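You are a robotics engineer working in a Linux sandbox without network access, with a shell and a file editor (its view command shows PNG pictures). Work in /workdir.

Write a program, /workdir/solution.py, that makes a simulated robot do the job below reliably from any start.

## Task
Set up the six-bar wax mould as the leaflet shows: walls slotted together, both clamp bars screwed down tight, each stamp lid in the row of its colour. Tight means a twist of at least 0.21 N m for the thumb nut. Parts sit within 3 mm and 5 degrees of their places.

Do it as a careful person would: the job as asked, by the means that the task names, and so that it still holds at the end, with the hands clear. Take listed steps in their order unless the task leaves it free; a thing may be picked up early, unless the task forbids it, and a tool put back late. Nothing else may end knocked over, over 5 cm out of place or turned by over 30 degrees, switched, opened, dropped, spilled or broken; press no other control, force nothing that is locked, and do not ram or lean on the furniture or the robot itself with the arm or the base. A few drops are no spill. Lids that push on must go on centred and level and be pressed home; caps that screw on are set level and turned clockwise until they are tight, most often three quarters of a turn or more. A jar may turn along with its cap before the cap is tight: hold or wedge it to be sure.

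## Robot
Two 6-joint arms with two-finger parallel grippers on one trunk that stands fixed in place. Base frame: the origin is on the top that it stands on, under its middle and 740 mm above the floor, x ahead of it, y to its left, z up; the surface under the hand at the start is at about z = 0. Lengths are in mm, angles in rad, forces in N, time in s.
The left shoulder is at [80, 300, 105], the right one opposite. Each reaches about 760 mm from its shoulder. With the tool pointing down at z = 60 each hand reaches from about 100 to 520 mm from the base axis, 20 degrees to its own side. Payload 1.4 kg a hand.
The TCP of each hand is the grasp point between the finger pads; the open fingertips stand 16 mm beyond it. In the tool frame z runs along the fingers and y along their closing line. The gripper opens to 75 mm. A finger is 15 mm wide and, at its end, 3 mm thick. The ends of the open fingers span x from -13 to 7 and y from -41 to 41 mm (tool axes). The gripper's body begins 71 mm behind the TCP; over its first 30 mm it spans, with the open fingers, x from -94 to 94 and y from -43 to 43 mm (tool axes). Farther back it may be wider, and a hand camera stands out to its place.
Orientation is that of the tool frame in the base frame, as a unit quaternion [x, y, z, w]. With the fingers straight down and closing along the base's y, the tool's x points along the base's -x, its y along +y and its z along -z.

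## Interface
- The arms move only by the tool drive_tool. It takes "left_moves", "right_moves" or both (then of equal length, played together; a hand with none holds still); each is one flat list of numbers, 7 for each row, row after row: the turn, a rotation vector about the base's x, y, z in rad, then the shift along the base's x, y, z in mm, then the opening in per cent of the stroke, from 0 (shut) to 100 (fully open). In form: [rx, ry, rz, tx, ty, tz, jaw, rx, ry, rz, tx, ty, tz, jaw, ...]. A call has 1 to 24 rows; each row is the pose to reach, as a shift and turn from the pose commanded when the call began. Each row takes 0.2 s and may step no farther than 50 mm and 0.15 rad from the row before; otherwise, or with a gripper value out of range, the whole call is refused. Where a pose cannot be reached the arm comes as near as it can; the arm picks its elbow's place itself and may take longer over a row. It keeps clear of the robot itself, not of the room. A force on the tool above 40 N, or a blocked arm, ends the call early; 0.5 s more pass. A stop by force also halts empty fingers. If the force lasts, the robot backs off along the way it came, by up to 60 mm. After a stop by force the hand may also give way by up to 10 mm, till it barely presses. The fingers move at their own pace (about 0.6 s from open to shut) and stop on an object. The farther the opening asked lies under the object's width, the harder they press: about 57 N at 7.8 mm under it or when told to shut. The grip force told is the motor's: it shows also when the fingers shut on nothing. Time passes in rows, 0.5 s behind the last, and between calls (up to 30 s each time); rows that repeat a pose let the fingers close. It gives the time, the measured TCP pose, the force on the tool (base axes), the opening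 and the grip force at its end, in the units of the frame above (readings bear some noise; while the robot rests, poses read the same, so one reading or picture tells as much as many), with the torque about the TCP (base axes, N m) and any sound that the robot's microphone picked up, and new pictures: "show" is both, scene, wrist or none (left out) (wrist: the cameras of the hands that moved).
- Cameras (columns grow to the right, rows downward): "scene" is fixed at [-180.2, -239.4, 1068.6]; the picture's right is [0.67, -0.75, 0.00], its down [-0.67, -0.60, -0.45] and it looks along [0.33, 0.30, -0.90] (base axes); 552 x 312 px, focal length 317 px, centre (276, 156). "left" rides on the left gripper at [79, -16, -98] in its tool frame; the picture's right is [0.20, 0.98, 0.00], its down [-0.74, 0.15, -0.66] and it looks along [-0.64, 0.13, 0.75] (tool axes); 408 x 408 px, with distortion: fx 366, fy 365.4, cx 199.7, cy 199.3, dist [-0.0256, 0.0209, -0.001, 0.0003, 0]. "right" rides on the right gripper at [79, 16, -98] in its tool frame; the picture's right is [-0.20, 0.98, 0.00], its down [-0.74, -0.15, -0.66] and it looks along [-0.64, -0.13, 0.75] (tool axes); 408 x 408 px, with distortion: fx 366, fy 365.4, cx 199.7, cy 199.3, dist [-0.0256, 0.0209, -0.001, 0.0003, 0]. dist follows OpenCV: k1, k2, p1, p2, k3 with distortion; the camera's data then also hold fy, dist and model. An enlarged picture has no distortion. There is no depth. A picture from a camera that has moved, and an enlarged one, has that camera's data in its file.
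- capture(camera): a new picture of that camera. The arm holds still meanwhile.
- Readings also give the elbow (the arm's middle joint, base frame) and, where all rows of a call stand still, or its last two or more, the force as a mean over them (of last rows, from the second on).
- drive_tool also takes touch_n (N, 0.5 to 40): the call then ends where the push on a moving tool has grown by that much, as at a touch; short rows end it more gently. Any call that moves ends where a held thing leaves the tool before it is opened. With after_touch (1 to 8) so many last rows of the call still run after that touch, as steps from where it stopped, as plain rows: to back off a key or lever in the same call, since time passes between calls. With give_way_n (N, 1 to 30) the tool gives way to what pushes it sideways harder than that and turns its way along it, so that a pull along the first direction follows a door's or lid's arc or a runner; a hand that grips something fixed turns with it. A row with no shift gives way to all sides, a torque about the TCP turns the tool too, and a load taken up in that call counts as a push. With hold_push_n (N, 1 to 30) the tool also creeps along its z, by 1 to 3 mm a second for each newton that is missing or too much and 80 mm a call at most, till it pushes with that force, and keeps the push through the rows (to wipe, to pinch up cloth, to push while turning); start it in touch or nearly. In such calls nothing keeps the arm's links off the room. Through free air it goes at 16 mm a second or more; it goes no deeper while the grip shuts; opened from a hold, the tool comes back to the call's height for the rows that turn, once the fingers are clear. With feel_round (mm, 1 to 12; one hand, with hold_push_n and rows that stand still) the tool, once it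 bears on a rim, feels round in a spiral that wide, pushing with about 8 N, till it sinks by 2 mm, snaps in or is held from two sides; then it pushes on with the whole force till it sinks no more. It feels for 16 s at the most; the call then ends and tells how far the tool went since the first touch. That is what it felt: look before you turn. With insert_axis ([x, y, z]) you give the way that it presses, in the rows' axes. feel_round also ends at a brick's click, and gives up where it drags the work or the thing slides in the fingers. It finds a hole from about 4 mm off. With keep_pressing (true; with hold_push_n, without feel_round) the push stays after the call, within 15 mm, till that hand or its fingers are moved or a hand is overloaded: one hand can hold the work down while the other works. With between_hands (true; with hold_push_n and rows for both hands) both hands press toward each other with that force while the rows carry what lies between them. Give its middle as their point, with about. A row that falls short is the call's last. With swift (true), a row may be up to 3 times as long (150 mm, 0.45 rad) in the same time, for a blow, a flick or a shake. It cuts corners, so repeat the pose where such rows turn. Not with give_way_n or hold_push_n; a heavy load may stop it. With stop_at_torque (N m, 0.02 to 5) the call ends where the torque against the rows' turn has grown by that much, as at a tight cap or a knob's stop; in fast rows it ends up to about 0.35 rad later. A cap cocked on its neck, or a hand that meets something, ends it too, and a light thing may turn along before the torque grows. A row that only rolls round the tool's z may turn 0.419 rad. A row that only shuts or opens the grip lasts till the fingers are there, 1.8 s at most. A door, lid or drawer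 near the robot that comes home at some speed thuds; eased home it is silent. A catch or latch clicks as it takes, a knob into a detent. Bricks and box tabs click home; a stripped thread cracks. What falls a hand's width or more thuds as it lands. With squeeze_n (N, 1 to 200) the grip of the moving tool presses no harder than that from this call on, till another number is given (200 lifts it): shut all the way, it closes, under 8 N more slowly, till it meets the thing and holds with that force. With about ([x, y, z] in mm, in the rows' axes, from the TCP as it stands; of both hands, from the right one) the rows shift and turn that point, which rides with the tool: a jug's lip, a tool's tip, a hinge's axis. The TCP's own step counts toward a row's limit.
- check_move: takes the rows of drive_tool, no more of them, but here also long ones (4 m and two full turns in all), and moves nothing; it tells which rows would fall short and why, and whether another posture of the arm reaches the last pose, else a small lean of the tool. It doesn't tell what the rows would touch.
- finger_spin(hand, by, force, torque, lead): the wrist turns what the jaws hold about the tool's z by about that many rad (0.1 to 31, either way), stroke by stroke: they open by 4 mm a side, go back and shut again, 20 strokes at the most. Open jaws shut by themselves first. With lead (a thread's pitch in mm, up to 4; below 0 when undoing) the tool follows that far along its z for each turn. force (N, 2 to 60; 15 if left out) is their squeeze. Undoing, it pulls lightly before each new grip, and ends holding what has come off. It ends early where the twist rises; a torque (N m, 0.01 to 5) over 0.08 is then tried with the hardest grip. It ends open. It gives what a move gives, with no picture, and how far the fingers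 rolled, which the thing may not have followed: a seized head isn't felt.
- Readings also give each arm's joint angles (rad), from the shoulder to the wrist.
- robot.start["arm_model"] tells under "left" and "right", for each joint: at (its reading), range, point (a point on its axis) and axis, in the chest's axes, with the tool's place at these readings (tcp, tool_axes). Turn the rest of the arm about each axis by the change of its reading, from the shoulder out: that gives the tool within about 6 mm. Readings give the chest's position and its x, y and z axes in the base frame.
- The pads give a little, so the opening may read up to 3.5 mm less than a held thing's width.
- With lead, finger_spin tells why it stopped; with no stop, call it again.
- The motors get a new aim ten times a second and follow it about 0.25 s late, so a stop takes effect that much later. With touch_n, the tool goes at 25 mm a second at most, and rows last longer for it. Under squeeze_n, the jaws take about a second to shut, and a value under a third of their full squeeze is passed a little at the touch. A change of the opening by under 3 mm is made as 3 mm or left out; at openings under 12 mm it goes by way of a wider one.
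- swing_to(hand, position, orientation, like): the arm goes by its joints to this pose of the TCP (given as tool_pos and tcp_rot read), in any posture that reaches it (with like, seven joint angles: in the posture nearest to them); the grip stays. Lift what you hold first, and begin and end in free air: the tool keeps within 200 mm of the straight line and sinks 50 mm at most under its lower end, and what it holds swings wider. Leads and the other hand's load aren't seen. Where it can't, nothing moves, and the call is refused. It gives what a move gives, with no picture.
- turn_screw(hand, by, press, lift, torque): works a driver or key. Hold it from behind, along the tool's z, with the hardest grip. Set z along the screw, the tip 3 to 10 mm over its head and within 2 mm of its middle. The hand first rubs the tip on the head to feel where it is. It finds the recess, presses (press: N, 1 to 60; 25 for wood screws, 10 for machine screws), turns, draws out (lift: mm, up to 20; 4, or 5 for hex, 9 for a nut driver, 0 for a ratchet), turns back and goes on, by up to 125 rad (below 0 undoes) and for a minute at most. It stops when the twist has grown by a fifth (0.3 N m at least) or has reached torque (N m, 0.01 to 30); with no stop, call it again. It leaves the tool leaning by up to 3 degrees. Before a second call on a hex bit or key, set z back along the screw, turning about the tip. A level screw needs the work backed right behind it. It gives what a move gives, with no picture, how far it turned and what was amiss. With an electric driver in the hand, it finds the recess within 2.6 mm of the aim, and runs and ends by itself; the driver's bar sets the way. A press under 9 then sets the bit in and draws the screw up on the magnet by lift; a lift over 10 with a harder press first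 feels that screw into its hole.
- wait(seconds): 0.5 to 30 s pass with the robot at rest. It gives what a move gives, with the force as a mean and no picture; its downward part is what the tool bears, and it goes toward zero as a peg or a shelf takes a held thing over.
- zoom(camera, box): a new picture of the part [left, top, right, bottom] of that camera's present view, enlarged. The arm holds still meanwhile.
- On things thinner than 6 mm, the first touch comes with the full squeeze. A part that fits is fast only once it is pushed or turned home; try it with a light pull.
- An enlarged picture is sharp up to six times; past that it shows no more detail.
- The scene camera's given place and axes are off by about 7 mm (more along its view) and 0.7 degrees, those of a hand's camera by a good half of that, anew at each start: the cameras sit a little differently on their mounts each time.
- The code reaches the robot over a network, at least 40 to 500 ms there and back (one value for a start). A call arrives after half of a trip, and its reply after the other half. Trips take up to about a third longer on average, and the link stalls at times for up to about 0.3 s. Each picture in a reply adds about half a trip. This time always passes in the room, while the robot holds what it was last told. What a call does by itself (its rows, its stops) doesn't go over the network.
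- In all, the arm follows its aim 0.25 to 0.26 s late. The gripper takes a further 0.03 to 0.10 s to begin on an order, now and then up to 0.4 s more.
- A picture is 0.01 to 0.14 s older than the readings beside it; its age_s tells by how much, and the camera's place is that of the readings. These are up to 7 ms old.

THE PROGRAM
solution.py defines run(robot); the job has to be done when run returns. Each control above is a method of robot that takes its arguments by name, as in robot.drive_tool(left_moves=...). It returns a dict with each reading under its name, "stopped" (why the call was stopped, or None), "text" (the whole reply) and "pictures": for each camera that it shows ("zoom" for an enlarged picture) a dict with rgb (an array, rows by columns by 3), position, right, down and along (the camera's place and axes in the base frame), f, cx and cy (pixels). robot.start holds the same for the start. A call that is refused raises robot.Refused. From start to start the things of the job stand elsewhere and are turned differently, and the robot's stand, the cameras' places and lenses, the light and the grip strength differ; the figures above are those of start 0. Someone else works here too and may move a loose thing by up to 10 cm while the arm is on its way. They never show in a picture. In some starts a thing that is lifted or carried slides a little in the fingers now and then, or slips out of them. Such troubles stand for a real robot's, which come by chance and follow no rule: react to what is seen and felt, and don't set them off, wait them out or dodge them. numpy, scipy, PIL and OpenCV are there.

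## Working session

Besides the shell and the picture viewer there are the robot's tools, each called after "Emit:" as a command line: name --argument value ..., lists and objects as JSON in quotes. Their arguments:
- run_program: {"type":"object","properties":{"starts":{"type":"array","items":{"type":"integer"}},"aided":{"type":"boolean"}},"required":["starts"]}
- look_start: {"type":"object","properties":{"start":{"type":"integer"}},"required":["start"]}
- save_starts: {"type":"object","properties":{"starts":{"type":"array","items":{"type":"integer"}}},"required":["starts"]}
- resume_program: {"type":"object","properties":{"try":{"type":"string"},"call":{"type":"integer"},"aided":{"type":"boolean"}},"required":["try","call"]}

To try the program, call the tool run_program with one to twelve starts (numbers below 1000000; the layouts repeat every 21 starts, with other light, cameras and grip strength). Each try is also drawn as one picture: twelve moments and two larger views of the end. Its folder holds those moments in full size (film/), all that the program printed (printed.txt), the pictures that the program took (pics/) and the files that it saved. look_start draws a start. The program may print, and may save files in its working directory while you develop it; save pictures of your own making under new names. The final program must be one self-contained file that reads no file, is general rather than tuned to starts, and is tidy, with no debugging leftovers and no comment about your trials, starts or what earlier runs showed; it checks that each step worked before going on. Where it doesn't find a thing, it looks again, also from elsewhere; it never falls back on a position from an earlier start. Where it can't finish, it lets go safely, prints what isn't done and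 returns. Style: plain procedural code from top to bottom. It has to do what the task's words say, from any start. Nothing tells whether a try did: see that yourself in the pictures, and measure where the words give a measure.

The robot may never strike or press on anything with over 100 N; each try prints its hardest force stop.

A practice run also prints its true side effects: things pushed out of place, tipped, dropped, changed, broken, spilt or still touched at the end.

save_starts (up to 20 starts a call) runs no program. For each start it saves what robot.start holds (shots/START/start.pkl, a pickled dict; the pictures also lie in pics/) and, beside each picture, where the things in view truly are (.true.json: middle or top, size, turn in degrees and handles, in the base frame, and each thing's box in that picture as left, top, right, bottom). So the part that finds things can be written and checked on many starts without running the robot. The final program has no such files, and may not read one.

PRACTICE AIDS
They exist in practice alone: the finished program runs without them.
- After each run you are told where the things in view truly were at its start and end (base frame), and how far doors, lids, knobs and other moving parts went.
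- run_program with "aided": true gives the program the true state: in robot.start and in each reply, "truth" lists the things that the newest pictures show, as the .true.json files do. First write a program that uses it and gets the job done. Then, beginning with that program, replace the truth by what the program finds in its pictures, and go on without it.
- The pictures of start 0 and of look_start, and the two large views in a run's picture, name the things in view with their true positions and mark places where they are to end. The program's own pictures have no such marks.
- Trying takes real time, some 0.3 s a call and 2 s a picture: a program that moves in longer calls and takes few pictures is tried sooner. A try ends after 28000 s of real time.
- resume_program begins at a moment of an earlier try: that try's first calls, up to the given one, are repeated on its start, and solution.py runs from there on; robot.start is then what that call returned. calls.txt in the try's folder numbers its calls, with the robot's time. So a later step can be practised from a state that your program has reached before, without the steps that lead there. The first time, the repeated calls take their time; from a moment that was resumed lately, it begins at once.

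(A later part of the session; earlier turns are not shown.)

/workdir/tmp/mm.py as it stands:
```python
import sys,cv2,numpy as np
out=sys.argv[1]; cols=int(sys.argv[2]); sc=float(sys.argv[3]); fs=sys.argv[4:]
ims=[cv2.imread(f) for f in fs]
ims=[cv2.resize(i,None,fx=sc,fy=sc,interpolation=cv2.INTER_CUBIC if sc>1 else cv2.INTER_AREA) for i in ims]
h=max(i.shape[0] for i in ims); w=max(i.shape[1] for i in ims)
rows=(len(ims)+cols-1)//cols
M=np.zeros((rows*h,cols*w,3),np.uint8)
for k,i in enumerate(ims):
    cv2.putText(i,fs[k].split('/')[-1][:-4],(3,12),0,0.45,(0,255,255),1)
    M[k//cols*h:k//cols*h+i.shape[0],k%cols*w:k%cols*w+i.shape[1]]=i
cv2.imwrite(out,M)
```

```bash
cd /workdir; cat src/k_pick.py src/l_place.py src/m_main.py
```

```text
# ---------------------------------------------------------------- taking and letting go

def neighbours(job, thing, T):
    """The models of what may hide a part of this thing at T."""
    loose = [other for other in job["things"] if other is not thing and not other["set"]]
    near = [(MODELS[other["kind"]], other["T"]) for other in loose if np.linalg.norm(other["T"][:3, 3] - T[:3, 3]) < 300]
    return near + [(job["mould"], job["plate"])]


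def sight_thing(job, view, thing, shift, turn):
    """Fits a thing near its known place. False if it isn't there."""
    kind, turn = thing["kind"], turn * (thing["kind"] != "nut")
    others = neighbours(job, thing, thing["T"])
    if thing["level"] is None:
        found = fit([view], MODELS[kind], thing["T"], doubt(thing["T"], thing["T"], [shift] * 3, [1, 1, turn]), others)
    else:
        found = fit_part([view], kind, levelled(thing["T"], thing["level"]), shift, turn, others)
    if found["met"] < 0.55 or found["count"] < 14:
        return False
    thing["T"] = found["T"]
    return True


def sight_held(job, view):
    """Fits the held part between the pads. False if it isn't seen there."""
    arm = view["arm"]
    kind = arm["held"]["kind"]
    guess = view["tool"] @ centred(arm["grip"], kind)
    for slip in (1, 4):
        doubts = doubt(guess, view["tool"] @ pose(PAD), [slip, 0.4, slip], [0.3, 0.7 * slip, 0.3])
        doubts = np.hstack([doubts, doubt(guess, guess, [0] * 3, [0, 0, 1.5 * slip * (kind == "lid")])])
        found = fit([view], MODELS[kind], guess, doubts, [(job["mould"], job["plate"])])
        if found["met"] > 0.8:
            arm["grip"] = inverse(view["tool"]) @ found["T"]
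            return True
    return False


def held_at(arm):
    return tool_of(arm) @ arm["grip"]


def above(arm, tool, most):
    """The highest pose over this one that the arm reaches, up to `most`."""
    heights = [height for height in np.arange(most, 30, -10) if solve(arm, raised(tool, height))[1] > 3]
    return raised(tool, max(heights, default=30))


def stand_off(job, arm, tool):
    """A free pose well clear of this one from which the camera shows what lies between the fingers here."""
    boxes, best = obstacles(job, arm), (-np.inf, above(arm, tool, 90))
    for height, back in product((90, 70, 50, 30), (0, 30, 60)):
        T = raised(tool, height) @ pose((0, 0, -back))
        q, spare = solve(arm, T)
        sight = carry(inverse(T @ arm["mount"]) @ tool, PAD)
        if spare > 3 and np.abs(sight[:2]).max() < 0.43 * sight[2]:
            halfway = solve(arm, nudge(T, gap(T, raised(tool, 28)) / 2))[0]
            room = min(room_at(arm, q, boxes, arm["jaw"]), room_at(arm, halfway, boxes, arm["jaw"]) + 10)
            best = max(best, (min(room, 30) + min(T[2, 3] - tool[2, 3], 90) / 4 - back / 10, T), key=lambda option: option[0])
    return best[1]


def holds(arm, kind):
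    return abs(arm["opening"] - WIDTHS[kind] + 0.8) < 3.3


def centred(grip, kind):
    """The pose of a part in the tool's frame once the pads have closed on it."""
    if kind in GRIP_SPOTS:
        turn = Rotation.align_vectors([(0, np.sign(grip[1, 1]), 0)], [grip[:3, 1]])[0].as_rotvec()
        grip = pose(PAD, turn) @ pose(-PAD) @ grip
    else:
        grip = pose(PAD, (np.arcsin(grip[1, 2]) * np.sign(grip[2, 2]), 0, 0)) @ pose(-PAD) @ grip
    return pose((0, -grip[1, 3], 0)) @ grip


def close_in(job, arm, thing, grasp):
    """Lowers the open fingers round the thing, by sight. False if it isn't there or isn't reached."""
    glide(job, arm, raised(thing["T"] @ grasp, 28))
    if not sight_thing(job, look(job, arm), thing, 1.5, 0.8):
        return False
    settle(job, arm, raised(thing["T"] @ grasp, 26), within(1.5, 3, 1, 1.5))
    glide(job, arm, thing["T"] @ grasp, 8)
    if not sight_thing(job, look(job, arm), thing, 1.2, 0.6):
        return False
    settle(job, arm, thing["T"] @ grasp, within(1.2, 1.2, 0.8, 1))
    return np.linalg.norm(gap(tool_of(arm), thing["T"] @ grasp)[:3]) < 4


def pick(job, arm, thing, grasp):
    """Goes to the thing, grips it and lifts it. False if it isn't held, None if it isn't there."""
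    kind = thing["kind"]
    opening = opening_for(kind, np.arcsin(grasp[2, 1]))
    set_jaw(job, arm, opening)
    if not travel(job, arm, solve(arm, stand_off(job, arm, thing["T"] @ grasp))[0]):
        return False
    if not sight_thing(job, look(job, arm), thing, 5, 3):
        return None
    if "fall short" in verdict(job, arm, thing["T"] @ grasp):
        note_("BARRED")
        return False
    if close_in(job, arm, thing, grasp):
        set_jaw(job, arm, 0)
        note_("gripped", arm["opening"])
        if holds(arm, kind):
            arm["held"], arm["grip"] = thing, centred(inverse(tool_of(arm)) @ thing["T"], kind)
            glide(job, arm, above(arm, tool_of(arm), 90))
            if holds(arm, kind):
                return True
    back_off(job, arm, opening)
    return False


def back_off(job, arm, opening):
    """Opens the fingers a little and rises clear."""
    if arm["held"] is not None and holds(arm, arm["held"]["kind"]):
        arm["held"]["T"] = held_at(arm)
    arm["held"], arm["aim"] = None, arm["q"]
    set_jaw(job, arm, opening)
    glide(job, arm, above(arm, tool_of(arm), 70), 12)


def bring(job, arm, T):
    """Carries the held part to over the pose T. False if there is no way, or if the part was lost on it."""
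    there = travel(job, arm, solve(arm, above(arm, T @ inverse(arm["grip"]), 70))[0])
    return there and holds(arm, arm["held"]["kind"])


def set_down(job, arm, spot):
    """Stands the held part on the bench and lets go. False if it was lost on the way."""
    thing, there = arm["held"], bring(job, arm, spot)
    if there:
        sight_held(job, look(job, arm))
        glide(job, arm, raised(spot, 8) @ inverse(arm["grip"]), 12)
        settle(job, arm, raised(spot, 8) @ inverse(arm["grip"]), within(3, 2, 0.8, 3))
        bear(job, arm, between([(held_at(arm), 0 * UP), (spot, 0 * UP), (raised(spot, -3), -2 * UP)], (6, 5)))
        relax(job, arm)
        there, thing["level"] = holds(arm, thing["kind"]), 0.0
    back_off(job, arm, opening_for(thing["kind"]))
    return there


def put_aside(job, arm):
    """Takes the held part away from the mould and stands it on the bench."""
    thing, around = arm["held"], (clutter(job, arm), robot_boxes(job, arm))
    glide(job, arm, above(arm, tool_of(arm), 70))
    spots = [twin for spot in islice(free_spots(job, thing, [arm["hand"]]), 20) for twin in twins(thing["kind"], spot)]
    costs = [effort(arm, spot @ inverse(arm["grip"]), around, opening_for(thing["kind"]), 3) for spot in spots]
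    return set_down(job, arm, spots[np.argmin(costs)])


# ---------------------------------------------------------------- putting parts into the mould

def line_up(job, arm, T, allowed):
    """Brings the held part to the pose T of the mould's frame, by sight. Returns the mould's pose, or None."""
    for _ in range(4):
        view = look(job, arm)
        if not holds(arm, arm["held"]["kind"]):
            return None
        sight_held(job, view)
        mould = sight_mould(job, view, [(MODELS[arm["held"]["kind"]], view["tool"] @ arm["grip"])])
        mould = job["plate"] if mould is None else mould
        target = mould @ T @ inverse(arm["grip"])
        if np.linalg.norm(gap(tool_of(arm), target)[:3]) < 9:
            settle(job, arm, target, allowed)
            return mould
        glide(job, arm, raised(target, 3), 12)
    return None


def shaken(T, force, shift, turn, count):
    """Steps that circle about T and rock about its upright."""
    return [(nudge(T, np.array([shift * np.cos(angle), shift * np.sin(angle), 0, 0, 0, turn * DEG * np.sin(1.5 * angle)])), force)
            for angle in np.arange(count) * np.pi / 3] + [(T, force)] * 2


def sunk(arm, goal):
    """How far the highest corner of the held part is over its place in the goal; infinite if it was lost."""
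    kind = arm["held"]["kind"]
    heights = (carry(held_at(arm), part_points(kind)) - carry(goal, part_points(kind)))[:, 2]
    return heights.max() if holds(arm, kind) else np.inf


def put_long_wall(job, arm, goal):
    """Dips one corner into the groove, pushes it to the groove's side and end, and lays the wall down."""
    end = 1 if inverse(arm["grip"])[0, 3] >= 0 else -1
    side = 1 if (job["plate"] @ goal)[:3, 1] @ ((job["plate"] @ goal)[:3, 3] - foot(arm["hand"])) < 0 else -1
    corner = np.array([151 * end, 4 * side, 0])

    def dipped(short, across, height, roll, pitch):
        turn = pose(turn=(0, end * pitch * DEG, 0)) @ pose(turn=(-side * roll * DEG, 0, 0))
        return goal @ pose(corner + [-end * short, side * across, height]) @ turn @ pose(-corner)

    mould = line_up(job, arm, dipped(9, -4, 10, 7, 3), within(1, 2, 0.6, 0.5))
    if mould is None:
        return False
    along, across = ((mould @ goal)[:3, :2] * [end, side]).T
    steps = [(held_at(arm), 0 * UP), (mould @ dipped(9, -4, 5, 7, 3), -0.6 * UP),
             (mould @ dipped(9, 2, 4, 7, 3), 0.8 * across - 0.8 * UP), (mould @ dipped(9, 1, 0, 3, 3), 0.3 * across - 0.8 * UP)]
    bear(job, arm, between(steps, (4, 8, 6)), corner)
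    note_("corner", carry(inverse(mould @ goal) @ held_at(arm), corner) - corner)
    steps = [steps[-1], (mould @ dipped(5, 0, 0, 0, 3), -0.6 * UP), (mould @ dipped(-2, 0, 0, 0, 3), 2 * along - 0.6 * UP),
             (mould @ dipped(-1, 0, 0, 0, -0.3), 2 * along - 0.6 * UP)]
    bear(job, arm, between(steps, (3, 7, 12)), corner)
    note_("laid", gap(mould @ goal, held_at(arm))[:3], sunk(arm, mould @ goal))
    bear(job, arm, shaken(mould @ goal, -6 * UP, 1.5, 0.4, 12))
    relax(job, arm)
    note_("pressed", gap(mould @ goal, held_at(arm))[:3], sunk(arm, mould @ goal))
    return sunk(arm, mould @ goal) < 3.5


def put_short_wall(job, arm, goal):
    mould = line_up(job, arm, raised(goal, 33), within(0.8, 2, 0.6, 0.5))
    if mould is None:
        return False
    seat = mould @ goal
    steps = [(held_at(arm), 0 * UP), (raised(seat, 17), 0 * UP), (raised(seat, 8), -2 * UP), (seat, -5 * UP)]
    bear(job, arm, between(steps, (6, 5, 4)))
    note_("down", gap(seat, held_at(arm))[:3], sunk(arm, seat))
    bear(job, arm, shaken(seat, -6 * UP, 1.5, 0.6, 12))
    relax(job, arm)
    note_("pressed", gap(seat, held_at(arm))[:3], sunk(arm, seat))
    return sunk(arm, seat) < 5


def dab(job, arm, top, spot):
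    """Lowers the held part at this spot beside the pose `top` till it bears on something. Returns where it got to."""
    steps = ((3, 0), (3, 0), (3, 0), (2, 0), (1, 0), (0, 0), (-1.5, 0), (-3, 0), (-4, 1), (-5, 2), (-5, 2))
    bear(job, arm, [(pose(spot + height * UP) @ top, -force * UP) for height, force in steps])
    return gap(top, held_at(arm))[:3]


def feel_in(job, arm, goal, rim, play):
    """Feels the height of the rim, then dabs the held part at the likeliest spots till it sinks below that.

    `rim` is how far over its seat the part stands when it misses by more than `play`. Returns the seat, or None.
    """
    mould = line_up(job, arm, raised(goal, rim + 3), within(0.6, 1.5, 0.6, 0.4))
    if mould is None:
        return None
    top = raised(mould @ goal, rim)
    top = raised(top, max(dab(job, arm, top, 4.5 * top[:3, 0])[2], -2.5))
    note_("rim", top[2, 3] - (mould @ goal)[2, 3] - rim)
    spots = corners_of(np.arange(-5, 5.1, 0.4), np.arange(-5, 5.1, 0.4), (0,))
    close = np.linalg.norm(spots[:, None] - spots, axis=2) < 1.25 * play
    chance, bias = np.exp(-np.linalg.norm(spots, axis=1) / 0.9), np.zeros(3)
    for _ in range(35):
        wanted = spots[np.argmax(close @ chance)]
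        landed = dab(job, arm, top, wanted - bias)
        note_("dab", wanted[:2], landed)
        if not holds(arm, arm["held"]["kind"]):
            return None
        if landed[2] < -3.3:
            return pose(landed * [0.5, 0.5, 0]) @ raised(top, -rim)
        chance = chance * (1 - 0.85 * np.exp(-0.5 * ((spots - landed)[:, :2] ** 2).sum(1) / play ** 2))
        bias += 0.4 * (landed - wanted) * [1, 1, 0]
    return None


def put_bar(job, arm, goal):
    seat = feel_in(job, arm, goal, STUD_TOP - BAR_SEAT, 0.8)
    if seat is None:
        return False
    outward = 0.7 * job["plate"][:3, 0] * np.sign(goal[0, 3])
    bear(job, arm, between([(held_at(arm), 0 * UP), (raised(seat, 10), -UP), (raised(seat, 2), -3 * UP)], (6, 6)))
    note_("low", gap(seat, held_at(arm))[:3], sunk(arm, seat))
    for reach in (2, 4):
        if 4 < sunk(arm, seat) < np.inf:
            phases = np.linspace(0, 2 * np.pi, 24)
            sway = np.sin(np.outer(phases, (3, 2, 0, 0, 0, 1))) * reach * [1, 1, 0, 0, 0, 0.6 * DEG]
            bear(job, arm, [(nudge(raised(seat, 2), twist), -3 * UP) for twist in sway])
            note_("swayed", gap(seat, held_at(arm))[:3], sunk(arm, seat))
    bear(job, arm, [(raised(seat, 2), outward - 2 * UP)] * 5)
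    relax(job, arm)
    return sunk(arm, seat) < 15


PITCH, THREAD = 1.25, 7.5


def twist_of(arm):
    """The clockwise twist on the held nut in N m, from how far the wrist's roll trails its aim."""
    lag = (arm["q"] - arm["aim"])[5] - play_of(arm, arm["q"])[5]
    return STIFFNESS[5] * lag / 1000 / -tool_of(arm)[2, 2]


def put_nut(job, arm, goal):
    """Sets the nut on the stud and turns it clockwise, stroke by stroke. True once the twist stays high."""
    seat = feel_in(job, arm, goal, STUD_TOP - NUT_SEAT, 0.8)
    if seat is None:
        return False
    bear(job, arm, shaken(raised(seat, THREAD), -2 * UP, 1, 0, 6))
    note_("on", gap(seat, held_at(arm))[:3])
    around, back = (clutter(job, arm), robot_boxes(job, arm)), inverse(arm["grip"])
    free = [np.isfinite(effort(arm, seat @ flat(0, 0, 0, -angle * DEG) @ back, around, 37, 6)) for angle in range(5, 121, 5)]
    sweep = max(5 * np.cumprod(free).sum(), 30)
    angle, turned, twist, firm = 0, 0, 0, 0
    twists = []

    def nut_at(degrees):
        return seat @ flat(0, 0, max(THREAD - PITCH * turned / 360, 0), -degrees * DEG)

    while firm < 3 and turned < 3600:
        if angle >= sweep or not holds(arm, "nut"):
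            relax(job, arm)
            set_jaw(job, arm, 39)
            follow(job, arm, [solve(arm, nut_at(degrees) @ back)[0] for degrees in np.linspace(angle, 0, 8)[1:]], 40)
            set_jaw(job, arm, 0)
            angle = 0
            if not holds(arm, "nut"):
                break
        step = min(8 if twist > 0.2 else 30 if turned > 1700 else 120, sweep - angle)
        angles = angle + np.linspace(0, step, 2 + int(step / 6))[1:]
        bear(job, arm, [(nut_at(degrees), -1.5 * UP * (turned < 360)) for degrees in angles])
        angle, turned, twist = angle + step, turned + step, twist_of(arm)
        firm += int(twist > 0.42 and turned > 1500) + 3 * int(twist > 0.68)
        twists.append(twist)
    note_("sweep", sweep, "turned", turned, "twists", np.max(twists[:30]), np.array(twists[-14:]))
    relax(job, arm)
    return firm >= 2


def put_lid(job, arm, goal):
    seat = feel_in(job, arm, goal, WALL_TOP - LID_SEAT, 0.8)
    if seat is None:
        return False
    bear(job, arm, shaken(seat, -3 * UP, 1, 0.5, 6))
    relax(job, arm)
    note_("pressed", gap(seat, held_at(arm))[:3], sunk(arm, seat))
    return sunk(arm, seat) < 3


PUT = {"long wall": put_long_wall, "short wall": put_short_wall, "bar": put_bar, "nut": put_nut, "lid": put_lid}


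# ---------------------------------------------------------------- the job

def seated(job, arm, thing, goal):
    """Looks from the side whether the part lies in its place. False if two views show it elsewhere."""
    kind, model, misses = thing["kind"], MODELS[thing["kind"]], 0
    for distance in (240, 190, 300):
        place = job["plate"] @ goal
        view = view_of(job, arm, carry(place, (0, 0, 10)), (distance, 270, 340), yaw_of(place) + 90 * DEG)
        mould = None if view is None else sight_mould(job, view, [(model, place)])
        if mould is not None:
            guess = mould @ goal
            found = fit([view], model, guess, doubt(guess, guess, [1, 0.7, 3], [1.5, 1, 0.4]), [(job["mould"], mould)])
            miss = carry(inverse(mould) @ found["T"], part_points(kind)) - carry(goal, part_points(kind))
            note_("seen %.2f" % found["met"], found["count"], miss.mean(0), "top %.1f" % miss[:, 2].max())
            if found["met"] > 0.6 and miss[:, 2].max() < 3 and np.linalg.norm(miss.mean(0)[:2]) < 3:
                return True
            if found["met"] > 0.6:
                thing["T"], misses = job["plate"] @ inverse(mould) @ found["T"], misses + 1
            if misses == 2:
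                return False
    return True


def put_in(job, arm, end):
    """Brings the held part to its place in the mould and checks it. None if the part was lost."""
    thing, goal = arm["held"], inverse(job["plate"]) @ end
    kind = thing["kind"]
    for _ in range(3):
        if not bring(job, arm, end):
            break
        if PUT[kind](job, arm, goal):
            back_off(job, arm, WIDTHS[kind] + (12 if kind == "nut" else 8))
            thing["level"] = None
            done = kind == "nut" or seated(job, arm, thing, goal)
            if done:
                thing["T"], thing["set"] = job["plate"] @ goal, True
                job["mould"] = join([job["mould"], placed(MODELS[kind], goal)])
            return done
        glide(job, arm, above(arm, tool_of(arm), 60), 10)
    if holds(arm, kind):
        return False if put_aside(job, arm) else None
    back_off(job, arm, opening_for(kind))
    return None


def loose(job, kind, colours):
    """The parts that may fill a place; one that lies askew in it is the only choice."""
    things = [thing for thing in job["things"] if (thing["kind"], thing["colours"], thing["set"]) == (kind, colours, False)]
    return [thing for thing in things if thing["level"] is None] or things


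def fill(job, kind, colours, goal):
    """Gets a part of this kind and colour into this place of the mould. False if that can't be done."""
    for _ in range(24):
        if not loose(job, kind, colours):
            search(job)
        move = next_move(job, loose(job, kind, colours), goal) if loose(job, kind, colours) else None
        if move is None:
            return False
        arm, thing = move["arm"], move["thing"]
        note_move(job, move, goal)
        thing["T"] = move["start"]
        outcome = pick(job, arm, thing, move["grasp"])
        if not outcome:
            arm["failed"] += [move["start"] @ move["grasp"]] * (outcome is False)
        elif move["relay"]:
            outcome = False if set_down(job, arm, move["end"]) else None
        elif kind == "nut" and abs(move["grasp"][2, 1]) > 0.01:
            outcome = False if put_aside(job, arm) else None
        else:
            outcome = put_in(job, arm, move["end"])
        note_outcome(job, move, outcome)
        if outcome:
            return True
        if outcome is None:
            job["things"] = [other for other in job["things"] if other is not thing]
            search(job, thing["T"][:3, 3] * [1, 1, 0])
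    return False


def places(job):
    """The leaflet's steps: kind, colours and pose in the plate's frame of each part."""
    across = 90 * DEG
    walls = [("long wall", flat(x, 0, GROOVE_FLOOR, across)) for x in GROOVES[::-1]]
    walls += [("short wall", flat(0, y, PLATE_TOP)) for y in NOTCHES]
    clamps = [(kind, flat(x, 0, z, across)) for kind, z in (("bar", BAR_SEAT), ("nut", NUT_SEAT)) for x in STUDS[::-1]]
    lids = [("lid", colours, flat(x, y, LID_SEAT, across)) for x in (31.5, -31.5) for y, colours in zip(ROWS, job["rows"])]
    return [(kind, LOOKS[kind][0], goal) for kind, goal in walls + clamps] + lids


def build(job):
    """Does the leaflet's steps in their order. Returns what is not done."""
    if not survey(job):
        return ["all parts, since the plate was not found"]
    steps = places(job)
    while steps and fill(job, *steps[0]):
        steps.pop(0)
    return [kind for kind, _, _ in steps]


def run(robot):
    job = {"robot": robot, "arms": [new_arm(robot, hand) for hand in HANDS], "mould": MODELS["plate"], "things": []}
    suppose(job, flat(300, 0))
    left = build(job)
    for arm in job["arms"]:
        park(job, arm)
    print("Not done: " + ", ".join(left) if left else "The mould is set up.")
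```

```bash
cd /workdir; cat dev/lib.py dev/rec.py dev/whole.py dev/build.py dev/lg.sh; ls; ls tmp | wc -l
```

```text
import sys,glob,pickle
for _f in sorted(glob.glob('/workdir/src/*.py')): exec(compile(open(_f).read(),_f,'exec'))
np.set_printoptions(precision=2,suppress=True,linewidth=170)
def draw(view,bodies,scale=2,spacing=5,cols=((0,255,255),(255,0,255),(255,255,0),(0,255,0))):
    im=cv2.resize(view['rgb'][:,:,::-1],None,fx=scale,fy=scale,interpolation=cv2.INTER_CUBIC)
    for k,(m,T) in enumerate(bodies):
        idx,P,al=edge_points(view,m,T,[b for j,b in enumerate(bodies) if j!=k],spacing)
        for u in (project(view,P)+.5)*scale-.5:
            cv2.circle(im,(int(round(u[0]*16)),int(round(u[1]*16))),12,cols[k%len(cols)],-1,cv2.LINE_AA,4)
    return im
def sheet(ims,cols,out='/workdir/tmp/a.png',scale=1):
    if scale!=1: ims=[cv2.resize(i,None,fx=scale,fy=scale,interpolation=cv2.INTER_AREA) for i in ims]
    h=max(i.shape[0] for i in ims); w=max(i.shape[1] for i in ims); rows=(len(ims)+cols-1)//cols
    M=np.zeros((rows*h,cols*w,3),np.uint8)
    for k,i in enumerate(ims): M[k//cols*h:k//cols*h+i.shape[0],k%cols*w:k%cols*w+i.shape[1]]=i
    cv2.imwrite(out,M)
def label(im,t):
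    cv2.putText(im,t,(4,16),0,0.55,(0,0,0),3); cv2.putText(im,t,(4,16),0,0.55,(255,255,255),1); return im
def shots(run):
    log=pickle.load(open(f'/workdir/runs/{run}/log.pkl','rb')); last={}; out=[]
    for i,(n,k,o) in enumerate(log):
        last={**last,**{a:b for a,b in o.items() if a!='pictures' and b is not None}}
        for c,p in (o.get('pictures') or {}).items():
            out.append(dict(i=i,cam=k.get('camera',c),zoom=c=='zoom',pic=p,last=last))
    return out
def toolT(last,h):
    T=np.eye(4);T[:3,:3]=Rotation.from_quat(last[h+'_tcp_rot']).as_matrix();T[:3,3]=last[h+'_tool_pos'];return T
def rough_fingers(op,m=2):
    pcs=[]
    for s in (1,-1):
        h=op/2
        def ring(z,x0,x1,t): return [(x,s*y,z) for x in (x0-m,x1+m) for y in (h-m,h+t+m)]
        pcs+=[solid(ring(16+m,-5,5,3)+ring(-8,-14,7,7)),solid(ring(-8,-14,7,7)+ring(-55,-70,10,28))]
    pcs.append(block((-94,14),(-48,48),(-110,-58)))
    return join(pcs)
def measure(items,build,P0,free,names,iters=4,others=lambda i:[],fixed_sigma=(3,1),damp=1e-2,pose_prior=1e-3):
    """items: list of [view, T]; refine geometry params jointly (Schur complement)."""
    P=np.array(P0,float)
    for it in range(iters):
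        M=build(P); dM=[]
        for k in free:
            Q=P.copy(); Q[k]+=1e-4; N=build(Q)
            if len(N['points'])!=len(M['points']): Q[k]-=2e-4; N=build(Q); dM.append((M['points']-N['points'])/1e-4)
            else: dM.append((N['points']-M['points'])/1e-4)
        dM=np.stack(dM,-1); H=np.eye(len(free))*damp; g=np.zeros(len(free)); mets=[]
        for i,item in enumerate(items):
            vs,T=item
            r=fit(vs,M,T,doubt(T,T,[fixed_sigma[0]/3]*3,[fixed_sigma[1]/3]*3),others(i)); item[1]=T=r['T']; mets.append(r['met'])
            A=[];b=[];w=[]
            for v in vs:
                mv,pl,st,idx=edge_search(v,M,T,others(i),6,4)
                sh=st*np.exp(-.5*(pl/(2.5 if it<iters-2 else 1.2))**2); sh/=sh.sum(1,keepdims=True)+.08
                A.append(np.hstack([mv,np.einsum('ni,nik->nk',mv[:,:3]@T[:3,:3],dM[idx])])); b.append((sh*pl).sum(1)); w.append(sh.sum(1))
            A=np.vstack(A);b=np.concatenate(b);w=np.concatenate(w)
            h=(A.T*w)@A; q=A.T@b; S=np.linalg.solve(h[:6,:6]+np.eye(6)*pose_prior,h[:6,6:])
            H+=h[6:,6:]-h[6:,:6]@S; g+=q[6:]-S.T@q[:6]
        P[free]+=np.linalg.solve(H,g)
        print('%.3f'%np.mean(mets),' '.join('%s=%.2f'%(names[k],P[k]) for k in free))
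    return P
def survey_views(s,run='013'):
    out=pickle.load(open(f'/workdir/runs/{run}_start{s}/views.pkl','rb')); V=[]
    for o in out:
        rgb=o['rgb']; tone=cv2.GaussianBlur(rgb.astype(np.float32),(0,0),0.6)
        V.append(dict(o,tone=tone,size=np.array([408,408]),blind=[(hand_screen(75),o['tool'])]))
    return V
KIND={'long mould wall':'long wall','short mould wall':'short wall','clamp bar':'bar','thumb nut':'nut','stamp lid':'lid'}
def true_things(V):
    T={}
    for v in V:
        for t in v['truth']: T[(t['name'],tuple(t['centre']))]=t
    S=V[0]['plate']@inverse(flat(*V[0]['true_plate']))
    return [dict(kind=KIND[t['name']],T=S@flat(*t['centre'][:2],t['foot_top_z'][0],t['yaw']*DEG)) for t in T.values()]
def new_job(robot):
    job={'robot':robot,'arms':[new_arm(robot,h) for h in HANDS],'mould':MODELS['plate'],'things':[]}
    suppose(job,flat(300,0)); return job
def save(job,name=None):
    j={k:v for k,v in job.items() if k!='robot'}
    pickle.dump(j,open(name or 'ck_%d.pkl'%job['robot'].n,'wb'))
def load(path,robot):
    job=pickle.load(open(path,'rb')); job['robot']=robot
    for a in job['arms']: a.setdefault('failed',[])
    for t in job['things']: t.setdefault('level',4.*('wall' in t['kind'] and in_rack(job,t['T'])))
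    return job
def truth_report(job,truth):
    out=[]
    for t in truth:
        k=KIND.get(t['name'])
        if not k: continue
        c=[np.linalg.norm(x['T'][:2,3]-t['centre'][:2]) for x in job['things'] if x['kind']==k]
        out.append(min(c) if c else 999)
    return np.round(out)
def retone(v):
    v['tone']=cv2.GaussianBlur(v['rgb'].astype(np.float32),(0,0),0.6); return v
def lastck(run):
    import re
    return max(glob.glob(f'/workdir/runs/{run}/ck_*.pkl'),key=lambda f:int(re.findall(r'ck_(\d+)',f)[0]))
import os
_fit=fit; DEV={'robot':None,'k':0,'on':False}
def fit(views,model,guess,doubts,others=()):
    r=_fit(views,model,guess,doubts,others)
    if DEV['on']:
        os.makedirs('fits',exist_ok=True); DEV['k']+=1
        name=next((k for k,m in MODELS.items() if m is model),'mould'); g=gap(guess,r['T'])
        im=draw(views[0],[(model,r['T'])]+[(dict(m,points=m['points'][:0],along=m['along'][:0],round=m['round'][:0],faces=m['faces'][:0]),T) for m,T in others],scale=1.5,spacing=7)
        t='%d %s met %.2f n %d off %.1f x %.2f'%(DEV['robot'].n,name,r['met'],r['count'],r['off'],r['across'])
        cv2.imwrite('fits/%04d_%03d_%s.jpg'%(DEV['robot'].n,DEV['k'],name.replace(' ','')),label(im,t))
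        open('fits.txt','a').write('%s %s %s\n'%(t,g[:3],g[3:]/DEG))
        pickle.dump(dict(view={k:v for k,v in views[0].items() if k not in ('tone','arm','colours','open')},model=name if name!='mould' else model,guess=guess,doubts=doubts,others=others,r=r),open('fits/%04d_%03d.pkl'%(DEV['robot'].n,DEV['k']),'wb')) if DEV.get('pk') else 0
    return r
def watch(robot,pk=False): DEV.update(robot=robot,on=True,pk=pk)
def peek(job,arm,target,dist=260,slope=45,boxes=((0,0,408,408),(140,110,270,240)),name='peek',bearing=None,extra=()):
    """debug: look at target with this arm without parking the other"""
    o=other_arm(job,arm); bends,tool=body_of(o,o['q'])
    B=[BENCH]+TRUNK+boxes_of(job['things']+job['fixtures'])+[rod(a,b,45) for a,b in zip(bends,bends[1:])]+[box(tool,(-94,112),(-85,85),(-170,16))]
    best=None
    for d,sl,be,ro in product((dist,dist+60,dist+120),(slope,slope+10,slope+25),range(0,360,15),range(-120,121,30)):
        cam=pose(target)@attitude(be*DEG,(90-sl)*DEG)@pose(turn=(0,0,(90+ro)*DEG))@pose((0,0,-d),(-0.15,0,0))
        q,sp=solve(arm,cam@inverse(arm['mount']))
        c=(d-dist)/60+(sl-slope)/10+(0 if bearing is None else abs(wrap((be-bearing)*DEG))*3)+abs(ro)/200
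        if sp>0 and (best is None or c<best[0]) and room_at(arm,q,B)>25: best=c,q
    swing(job,arm,best[1]); v=look(job,arm); u=project(v,np.array([target]))[0]
    ims=[v['rgb'][:,:,::-1]]
    for half in extra or (110,45):
        b=[int(x) for x in np.r_[np.clip(u-half,0,408-2*half),np.clip(u-half,0,408-2*half)+2*half]]
        ims.append(job['robot'].zoom(camera=arm['hand'],box=b)['pictures']['zoom']['rgb'][:,:,::-1])
    sheet([cv2.resize(np.ascontiguousarray(i),(540,540)) for i in ims],3,out=name+'.png'); return v
def resync(job,start):
    note(job,start)
    for a in job['arms']: a['aim']=a['q']

import time as _time
LOG=[]
def note_(*a):
    t=' '.join(('%.1f'%x if isinstance(x,float) else str(x)) for x in a)
    open('log.txt','a').write('%d   %s\n'%(DEV['robot'].n,t))
def note_views(job,views):
    job['_views']=len(views); pickle.dump([{k:x for k,x in v.items() if k not in('tone','colours','open')} for v in views],open('views.pkl','wb'))
    note_('survey views',len(views),'lacking',lacking(job),job['rows'])
def note_move(job,m,goal):
    save(job)
    note_('MOVE',m['thing']['kind'],m['start'][:2,3].round(),'->',goal[:2,3],'relay %s'%m['end'][:2,3] if m['relay'] else '','cost %.1f'%m['cost'],m['arm']['hand'],'spot %.0f tilt %.0f bank %.0f head %.0f'%(m['grasp'][0,3],np.arcsin(-m['grasp'][2,0])/DEG,np.arcsin(m['grasp'][2,1])/DEG,(yaw_of(m['start']@m['grasp'])/DEG+180)%360),'t %.0f'%(_time.time()-DEV.setdefault('t0',_time.time())))
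def note_outcome(job,m,o):
    k=m['thing']['kind']; tr=[(x['centre'],x['yaw'],x['tilt']) for x in job['robot'].seen if KIND.get(x['name'])==k and np.linalg.norm(np.array(x['centre'][:2])-m['end'][:2,3])<30]
    note_('OUTCOME',o,tr)
    if not o and not (m['relay'] and o is False): print(job['robot'].n,k,'outcome',o,tr)
def carry_on(robot,ck,pk=False):
    """continue a job from a checkpoint"""
    from rec import Rec
    import re
    robot=Rec(robot); robot.n=int(re.findall(r'ck_(\d+)',ck)[0]); job=load('/workdir/runs/'+ck,robot); watch(robot,pk)
    if not any(f['kind']=='rack' for f in job['fixtures']): job['fixtures'].insert(1,{'kind':'rack','T':job['plate']})
    job.pop('views',None)
    steps=[s for s in places(job) if not any(t['set'] and t['kind']==s[0] and np.linalg.norm(t['T'][:3,3]-(job['plate']@s[2])[:3,3])<12 for t in job['things'])]
    return job,steps
def finish(job,steps):
    while steps and fill(job,*steps[0]): steps.pop(0)
    for a in job['arms']: park(job,a)
    print('left',[s[0] for s in steps]); save(job)
_run=run
def whole(robot):
    from rec import Rec,Enough
    robot=Rec(robot); watch(robot)
    try: _run(robot)
    except Enough: print('CALL LIMIT')
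"""Development wrapper: records every call."""
import pickle
class Enough(Exception): pass
class Rec:
    limit=2200
    def __init__(s,robot): s.r=robot; s.start=robot.start; s.Refused=robot.Refused; s.n=0; s.truth={}; s.note(robot.start); s.last=robot.start
    def note(s,o):
        s.seen=o.get('truth') or []
        if isinstance(s.seen,dict): s.seen=s.seen.get('things',s.seen)
    def __getattr__(s,name):
        f=getattr(s.r,name)
        def g(**k):
            s.n+=1
            if s.n>s.limit: raise Enough()
            o=f(**k); s.last=o
            if o.get('truth') is not None: s.note(o)
            if o.get('stopped'): print(s.n,'STOPPED',name,o['stopped'][:110]); open('log.txt','a').write('%d STOPPED %s\n'%(s.n,o['stopped']))
            return o
        return g
import sys; sys.path.insert(0,'/workdir/dev')
import lib
def run(robot): lib.whole(robot)
"""Concatenates src into one file without the logging hooks, and lists unused names."""
import ast,glob,re,sys
text=''.join(open(f).read() for f in sorted(glob.glob('/workdir/src/*.py')))
lines=[l for l in text.split('\n') if not re.match(r'\s*note_\w*\(',l)]
text=re.sub(r'\n{4,}','\n\n\n','\n'.join(lines))
text=re.sub(r'\n+(# -{20,})',r'\n\n\n\1',text)
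tree=ast.parse(text)
used={n.id for n in ast.walk(tree) if isinstance(n,ast.Name) and isinstance(n.ctx,ast.Load)}
top=[n.name for n in tree.body if isinstance(n,ast.FunctionDef)]+[x.id for n in tree.body if isinstance(n,ast.Assign) for t in n.targets for x in ast.walk(t) if isinstance(x,ast.Name)]
top+=[(a.asname or a.name) for n in tree.body if isinstance(n,(ast.Import,ast.ImportFrom)) for a in n.names]
print('unused:',[n for n in top if n not in used and n!='run'],'twice:',[n for n in set(top) if top.count(n)>1])
import builtins
for f in [n for n in tree.body if isinstance(n,ast.FunctionDef)]:
    st={n.id for n in ast.walk(f) if isinstance(n,ast.Name) and isinstance(n.ctx,ast.Store)}|{a.arg for n in ast.walk(f) if isinstance(n,ast.arguments) for a in n.args+n.kwonlyargs+[x for x in (n.vararg,n.kwarg) if x]}|{n.name for n in ast.walk(f) if isinstance(n,(ast.FunctionDef,ast.ExceptHandler))}
    ld={n.id for n in ast.walk(f) if isinstance(n,ast.Name) and isinstance(n.ctx,ast.Load)}
    u=st-ld-{'_',f.name,None}; m=ld-st-set(top)-set(dir(builtins))
    if u or m: print(f.name,'unused',u,'missing',m)
print(len(text.split('\n')),'lines; longest',max(map(len,text.split('\n'))))
open(sys.argv[1] if len(sys.argv)>1 else '/workdir/solution.py','w').write(text)
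#!/bin/bash
# usage: lg.sh run pattern [from to]
awk -v a=${3:-0} -v b=${4:-99999} '$1>=a && $1<=b' /workdir/runs/$1/log.txt | grep -E "$2" | awk '{ if ($2=="SHORT") { n++; if (n<=1) print } else { if (n>1) print "   ... SHORT x" n; n=0; print } } END { if (n>1) print "   ... SHORT x" n }' | sed -e "s/hand out of reach, approached as far as the arm can//" | cut -c1-${W:-170}
dev
pics
runs
shots
solution.py
src
src_044
start0
tmp
109
```

```bash
cd /workdir; ls runs | tail -12; W=190 dev/lg.sh 046_start93 "MOVE|OUTCOME|seen|NOPATH|SHORT|BARRED|gripped|survey|sweep|STOPPED|down|pressed" 0 1200 | head -90
```

```text
044_start81
044_start82
044_start83
045_start0
046_start100
046_start101
046_start102
046_start103
046_start88
046_start93
046_start95
046_start97
206   survey views 62 lacking [] [('orange', 'red'), ('green',), ('blue',)]
206   MOVE long wall [369. 215.] -> [63.  0.]  cost 2.0 left spot -30 tilt 25 bank 0 head 0 t -0
218   gripped 7.5
232   pressed [ 0.45  2.02 -1.01] -0.8
238   seen 0.92 162 [-0.03 -0.25 -0.22] top 0.1
238   OUTCOME True [([464.0, 0.0, 27.0], -90.0, 0)]
238   MOVE long wall [369. 288.] -> [0. 0.]  cost 0.7 left spot -15 tilt 10 bank 0 head 0 t 49
252   gripped 7.8
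265   pressed [1.37 0.96 1.29] 2.1
271   seen 0.94 163 [-0.08 -0.52 -0.15] top 0.3
271   OUTCOME True [([401.0, 0.0, 27.0], -90.0, 0)]
271   MOVE long wall [368. 251.] -> [-63.   0.]  cost 0.8 left spot 23 tilt 5 bank 0 head 0 t 94
285   gripped 7.8
298   pressed [-0.88  0.04  0.28] 0.7
304   seen 0.96 178 [-0.7  -0.18  0.33] top 0.6
304   OUTCOME True [([338.0, 0.0, 27.0], -90.0, 0)]
339   MOVE short wall [140. 156.] -> [   0. -135.]  cost 1.6 right spot -34 tilt 5 bank 0 head 73 t 151
357   gripped 7.5
369   down [-1.08  0.59 -1.75] -0.7
371   pressed [-0.98 -0.42 -0.97] -0.1
377   seen 0.94 158 [-0.49 -0.1   0.18] top 0.2
377   OUTCOME True [([400.0, -135.0, 30.0], 0.0, 0)]
377   MOVE short wall [368. 324.] -> [  0. -45.]  cost 1.3 left spot -35 tilt 15 bank 0 head 0 t 185
390   gripped 7.3
401   down [-0.67  0.06 -1.75] -1.1
403   pressed [ 0.08  0.92 -0.47] 0.1
409   seen 0.89 151 [-0.04  0.25 -0.1 ] top -0.0
409   OUTCOME True [([401.0, -44.0, 30.0], 0.0, 0)]
409   MOVE short wall [368. 395.] -> [ 0. 45.]  cost 0.8 left spot -34 tilt 5 bank 0 head 0 t 215
421   gripped 7.5
430   down [-0.77 -0.49 -0.23] 0.4
432   pressed [-1.88 -1.38  0.49] 1.1
438   seen 0.90 162 [-0.33 -0.04 -0.23] top -0.2
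438   OUTCOME True [([400.0, 46.0, 30.0], 0.0, 0)]
438   MOVE short wall [368. 432.] -> [  0. 135.]  cost 0.7 left spot 20 tilt 5 bank 0 head 0 t 240
452   gripped 7.5
461   down [ 2.57  0.28 11.01] 11.9
463   pressed [ 4.47 -0.42 12.66] 15.5
474   down [ 0.91  1.   10.16] 10.9
476   pressed [ 2.66  0.31 12.03] 14.1
486   down [ 0.48  0.13 10.75] 12.1
488   pressed [ 2.13  0.57 12.66] 14.8
499   OUTCOME False []
499   MOVE short wall [201. 582.] -> [  0. 135.]  cost 0.6 left spot 20 tilt 5 bank 0 head 120 t 306
511   gripped 7.5
522   down [-0.72  0.47  9.99] 10.3
524   pressed [ 0.13  0.96 11.95] 13.1
533   down [ 0.5   0.7  10.44] 11.5
535   pressed [ 0.65  0.8  12.  ] 14.4
545   down [-0.67  0.94 10.56] 11.2
547   pressed [-0.14  0.4  11.72] 13.5
558   OUTCOME False []
558   MOVE short wall [200. 581.] -> [  0. 135.]  cost 0.6 left spot 20 tilt 5 bank -0 head 120 t 376
575   gripped 7.5
589   down [-0.19  0.24  9.66] 10.1
591   pressed [ 1.62  1.56 12.13] 13.8
602   down [-0.11 -0.09 10.31] 11.1
604   pressed [ 1.55  1.42 12.46] 14.5
617   down [ 1.35  1.13 11.24] 11.8
619   pressed [ 2.84  0.08 13.13] 14.7
630   OUTCOME False []
630   MOVE short wall [199. 583.] -> [  0. 135.]  cost 0.6 left spot 20 tilt 5 bank 0 head 120 t 454
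643   gripped 7.5
654   down [ 1.03 -0.22 -1.2 ] -0.9
656   pressed [ 1.67  1.13 -0.43] 0.3
662   seen 0.91 165 [-0.66 -0.06  0.72] top 1.4
662   OUTCOME True [([400.0, 135.0, 30.0], 0.0, 0)]
662   MOVE bar [257.   8.] -> [78.  0.]  cost 3.0 left spot -20 tilt 30 bank 0 head 269 t 485
677   gripped 19.2
735   seen 1.00 71 [ 0.3   0.71 -0.28] top 0.4
735   OUTCOME True [([479.0, 1.0, 44.0], -90.0, 0)]
735   MOVE bar [210.  23.] -> [-78.   0.]  cost 1.2 left spot -9 tilt 5 bank 0 head 270 t 565
749   gripped 19.8
771   seen 0.97 140 [ 0.76  0.26 -1.57] top -0.7
771   OUTCOME True [([323.0, 0.0, 44.0], -90.0, 0)]
791   MOVE nut [114.  22.] -> [78.  0.]  cost 3.1 left spot -6 tilt 35 bank 0 head 198 t 607
805   gripped 25.2
842 STOPPED stopped in row 2 (left hand): the force on the tool passed its limit at 40 N (the readings are from after the stop); the commanded pose is now the measured one
842   SHORT stopped in row 2 (left hand): the force on the tool passed its limit at 40 N (the readings are from after the stop); the commanded pose is now the measured one [] [-0.5   0.93  0
845   sweep 115 turned 115 twists -0.2 [-0.2]
850   OUTCOME None []
```

```bash
cd /workdir; W=230 dev/lg.sh 046_start93 "." 791 1000 | head -70; grep -E "^(45[0-9]|46[0-9]|47[0-9]|48[0-9]) " runs/046_start93/fits.txt | head -20; sed -n 835,846p runs/046_start93/calls.txt | cut -c1-260; ls runs/046_start93
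```

```text
791   MOVE nut [114.  22.] -> [78.  0.]  cost 3.1 left spot -6 tilt 35 bank 0 head 198 t 607
805   gripped 25.2
819   rim 0.6
820   dab [-0.2 -0.2] [ 2.88 -3.19  0.83]
821   dab [-0.2  0.2] [1.15 0.12 0.38]
822   dab [-0.2 -0.2] [ 0.09 -1.92 -0.24]
823   dab [-0.6  0.2] [1.56 1.12 0.42]
824   dab [-0.6  0.2] [-0.67 -0.27 -0.93]
825   dab [-0.2  0.6] [0.13 2.08 0.36]
826   dab [-0.2  0.2] [-0.9  -1.07 -0.26]
827   dab [-0.2  0.6] [0.44 0.9  0.05]
828   dab [-1.4  1. ] [-2.31 -0.18  0.04]
829   dab [-1.  1.] [ 0.47  0.62 -0.54]
830   dab [-1.4  1. ] [-2.07  0.24  0.58]
831   dab [ 1.4 -1. ] [1.76 0.85 0.3 ]
832   dab [ 1. -1.] [ 1.1  -1.29 -0.14]
833   dab [-1.   1.4] [-1.89  3.39  0.14]
834   dab [-1.   1.4] [-1.33 -0.83  0.11]
835   dab [-1.   1.4] [-0.23  1.84 -0.22]
836   dab [-1.4  1.4] [-1.39  0.09 -0.41]
837   dab [ 2.2 -1. ] [ 2.57 -0.71 -0.85]
838   dab [-1.8  1.8] [-3.64  1.31  0.  ]
839   dab [-1.4 -2.6] [-3.5  -2.43 -6.88]
840   on [-0.55  1.14  6.76]
842 STOPPED stopped in row 2 (left hand): the force on the tool passed its limit at 40 N (the readings are from after the stop); the commanded pose is now the measured one
842   SHORT stopped in row 2 (left hand): the force on the tool passed its limit at 40 N (the readings are from after the stop); the commanded pose is now the measured one [] [-0.5   0.93  0.66  1.34 -0.59 -1.19] [-0.5   1.03  0.4
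845   sweep 115 turned 115 twists -0.2 [-0.2]
850   OUTCOME None []
450 short wall met 0.68 n 132 off 2.2 [-1.62 -0.39 -1.71] [-0.05  0.27 -0.39]
456 short wall met 0.87 n 114 off 2.3 [0.68 0.1  0.86] [-0.56  0.07 -0.04]
456 mould met 0.96 n 364 off 2.4 [-0.79  0.69 -2.74] [ 0.3  -0.15 -0.09]
459 short wall met 0.91 n 115 off 1.6 [0.44 0.06 0.38] [-0.41  0.03 -0.08]
459 mould met 0.90 n 322 off 2.0 [ 0.4   0.33 -0.85] [-0.02 -0.44 -0.21]
467 short wall met 0.89 n 116 off 1.6 [-0.08  0.21  1.01] [-0.2   0.68 -0.21]
467 mould met 0.93 n 369 off 1.3 [-0.05  0.61 -1.28] [ 0.21 -0.17  0.04]
470 short wall met 0.87 n 116 off 1.1 [0.01 0.13 0.32] [-0.14  0.36 -0.22]
470 mould met 0.89 n 328 off 1.9 [ 0.16 -0.62 -0.33] [ 0.09 -0.39 -0.27]
480 short wall met 0.88 n 117 off 1.2 [0.04 0.13 0.3 ] [-0.19  0.4  -0.23]
480 mould met 0.92 n 365 off 1.6 [ 0.92  1.17 -1.24] [ 0.22 -0.13  0.23]
483 short wall met 0.88 n 117 off 0.9 [-0.03  0.11  0.12] [-0.14  0.31 -0.18]
483 mould met 0.87 n 339 off 1.4 [ 0.64 -0.35 -0.24] [ 0.08 -0.34 -0.05]
835 1661.8 s drive_tool
836 1664.9 s drive_tool
837 1668.1 s drive_tool
838 1671.3 s drive_tool
839 1674.5 s drive_tool
840 1677.0 s drive_tool
841 1682.2 s drive_tool
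842 1684.0 s drive_tool
843 1685.6 s drive_tool
844 1691.2 s drive_tool
845 1693.0 s drive_tool
846 1694.3 s drive_tool
calls.txt
ck_1464.pkl
ck_1496.pkl
ck_1665.pkl
ck_1833.pkl
ck_2001.pkl
ck_206.pkl
ck_2173.pkl
ck_238.pkl
ck_271.pkl
ck_339.pkl
ck_377.pkl
ck_409.pkl
ck_438.pkl
ck_499.pkl
ck_558.pkl
ck_630.pkl
ck_662.pkl
ck_735.pkl
ck_791.pkl
film
film.png
fits
fits.txt
log.txt
pics
printed.txt
solution.py
views.pkl
```

```bash
cd /workdir; ls runs/046_start93/fits | awk -F_ '($1>=456 && $1<=470)||($1>=800 && $1<=870)' | tr '\n' ' '; echo; cat runs/046_start93/printed.txt | head -20; grep -E "^8[0-6][0-9] " runs/046_start93/fits.txt | cut -c1-130; grep "^842" runs/046_start93/log.txt | tail -1 | cut -c150-
```

```text
0456_394_shortwall.jpg 0456_395_mould.jpg 0459_396_shortwall.jpg 0459_397_mould.jpg 0467_398_shortwall.jpg 0467_399_mould.jpg 0470_400_shortwall.jpg 0470_401_mould.jpg 0803_468_nut.jpg 0811_469_nut.jpg 0811_470_nut.jpg 0811_471_mould.jpg 0814_472_nut.jpg 0814_473_mould.jpg 0865_474_mould.jpg 0868_475_mould.jpg 
499 short wall outcome False []
558 short wall outcome False []
630 short wall outcome False []
842 STOPPED drive_tool stopped in row 2 (left hand): the force on the tool passed its limit at 40 N (the readings are from after the 
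850 nut outcome None []
1665 nut outcome False []
1833 nut outcome False []
2001 nut outcome False []
2173 nut outcome False []
CALL LIMIT
803 nut met 0.85 n 84 off 1.5 [0.78 0.29 1.44] [0.04 0.21 0.  ]
811 nut met 0.78 n 64 off 0.5 [-0.11 -0.17  0.02] [ 0.08 -0.1  -0.  ]
811 nut met 0.80 n 64 off 0.4 [-0.16 -0.14  0.03] [ 0.11 -0.11 -0.  ]
811 mould met 0.94 n 127 off 2.6 [ 1.5   0.54 -0.57] [-0.36  0.07  0.17]
814 nut met 0.86 n 64 off 0.6 [-0.31 -0.13  0.11] [ 0.15 -0.16 -0.  ]
814 mould met 0.88 n 376 off 1.8 [1.24 0.17 0.67] [-0.23  0.02  0.2 ]
865 mould met 0.76 n 254 off 2.4 [-3.36 -1.84 -1.86] [ 0.16  0.32 -0.51]
868 mould met 0.77 n 57 off 0.5 [-0.3  -0.06  0.8 ] [-0.1   0.04 -0.02]
s now the measured one [] [-0.5   0.93  0.66  1.34 -0.59 -1.19] [-0.5   1.03  0.47  1.45 -0.59 -1.11]
```

```bash
cd /workdir; cd runs/046_start93/fits; python3 ../../../tmp/mm.py /workdir/tmp/a.png 3 0.85 0459_396_shortwall.jpg 0459_397_mould.jpg 0470_401_mould.jpg 0811_471_mould.jpg 0814_472_nut.jpg 0814_473_mould.jpg
```

```text
(no output)
```

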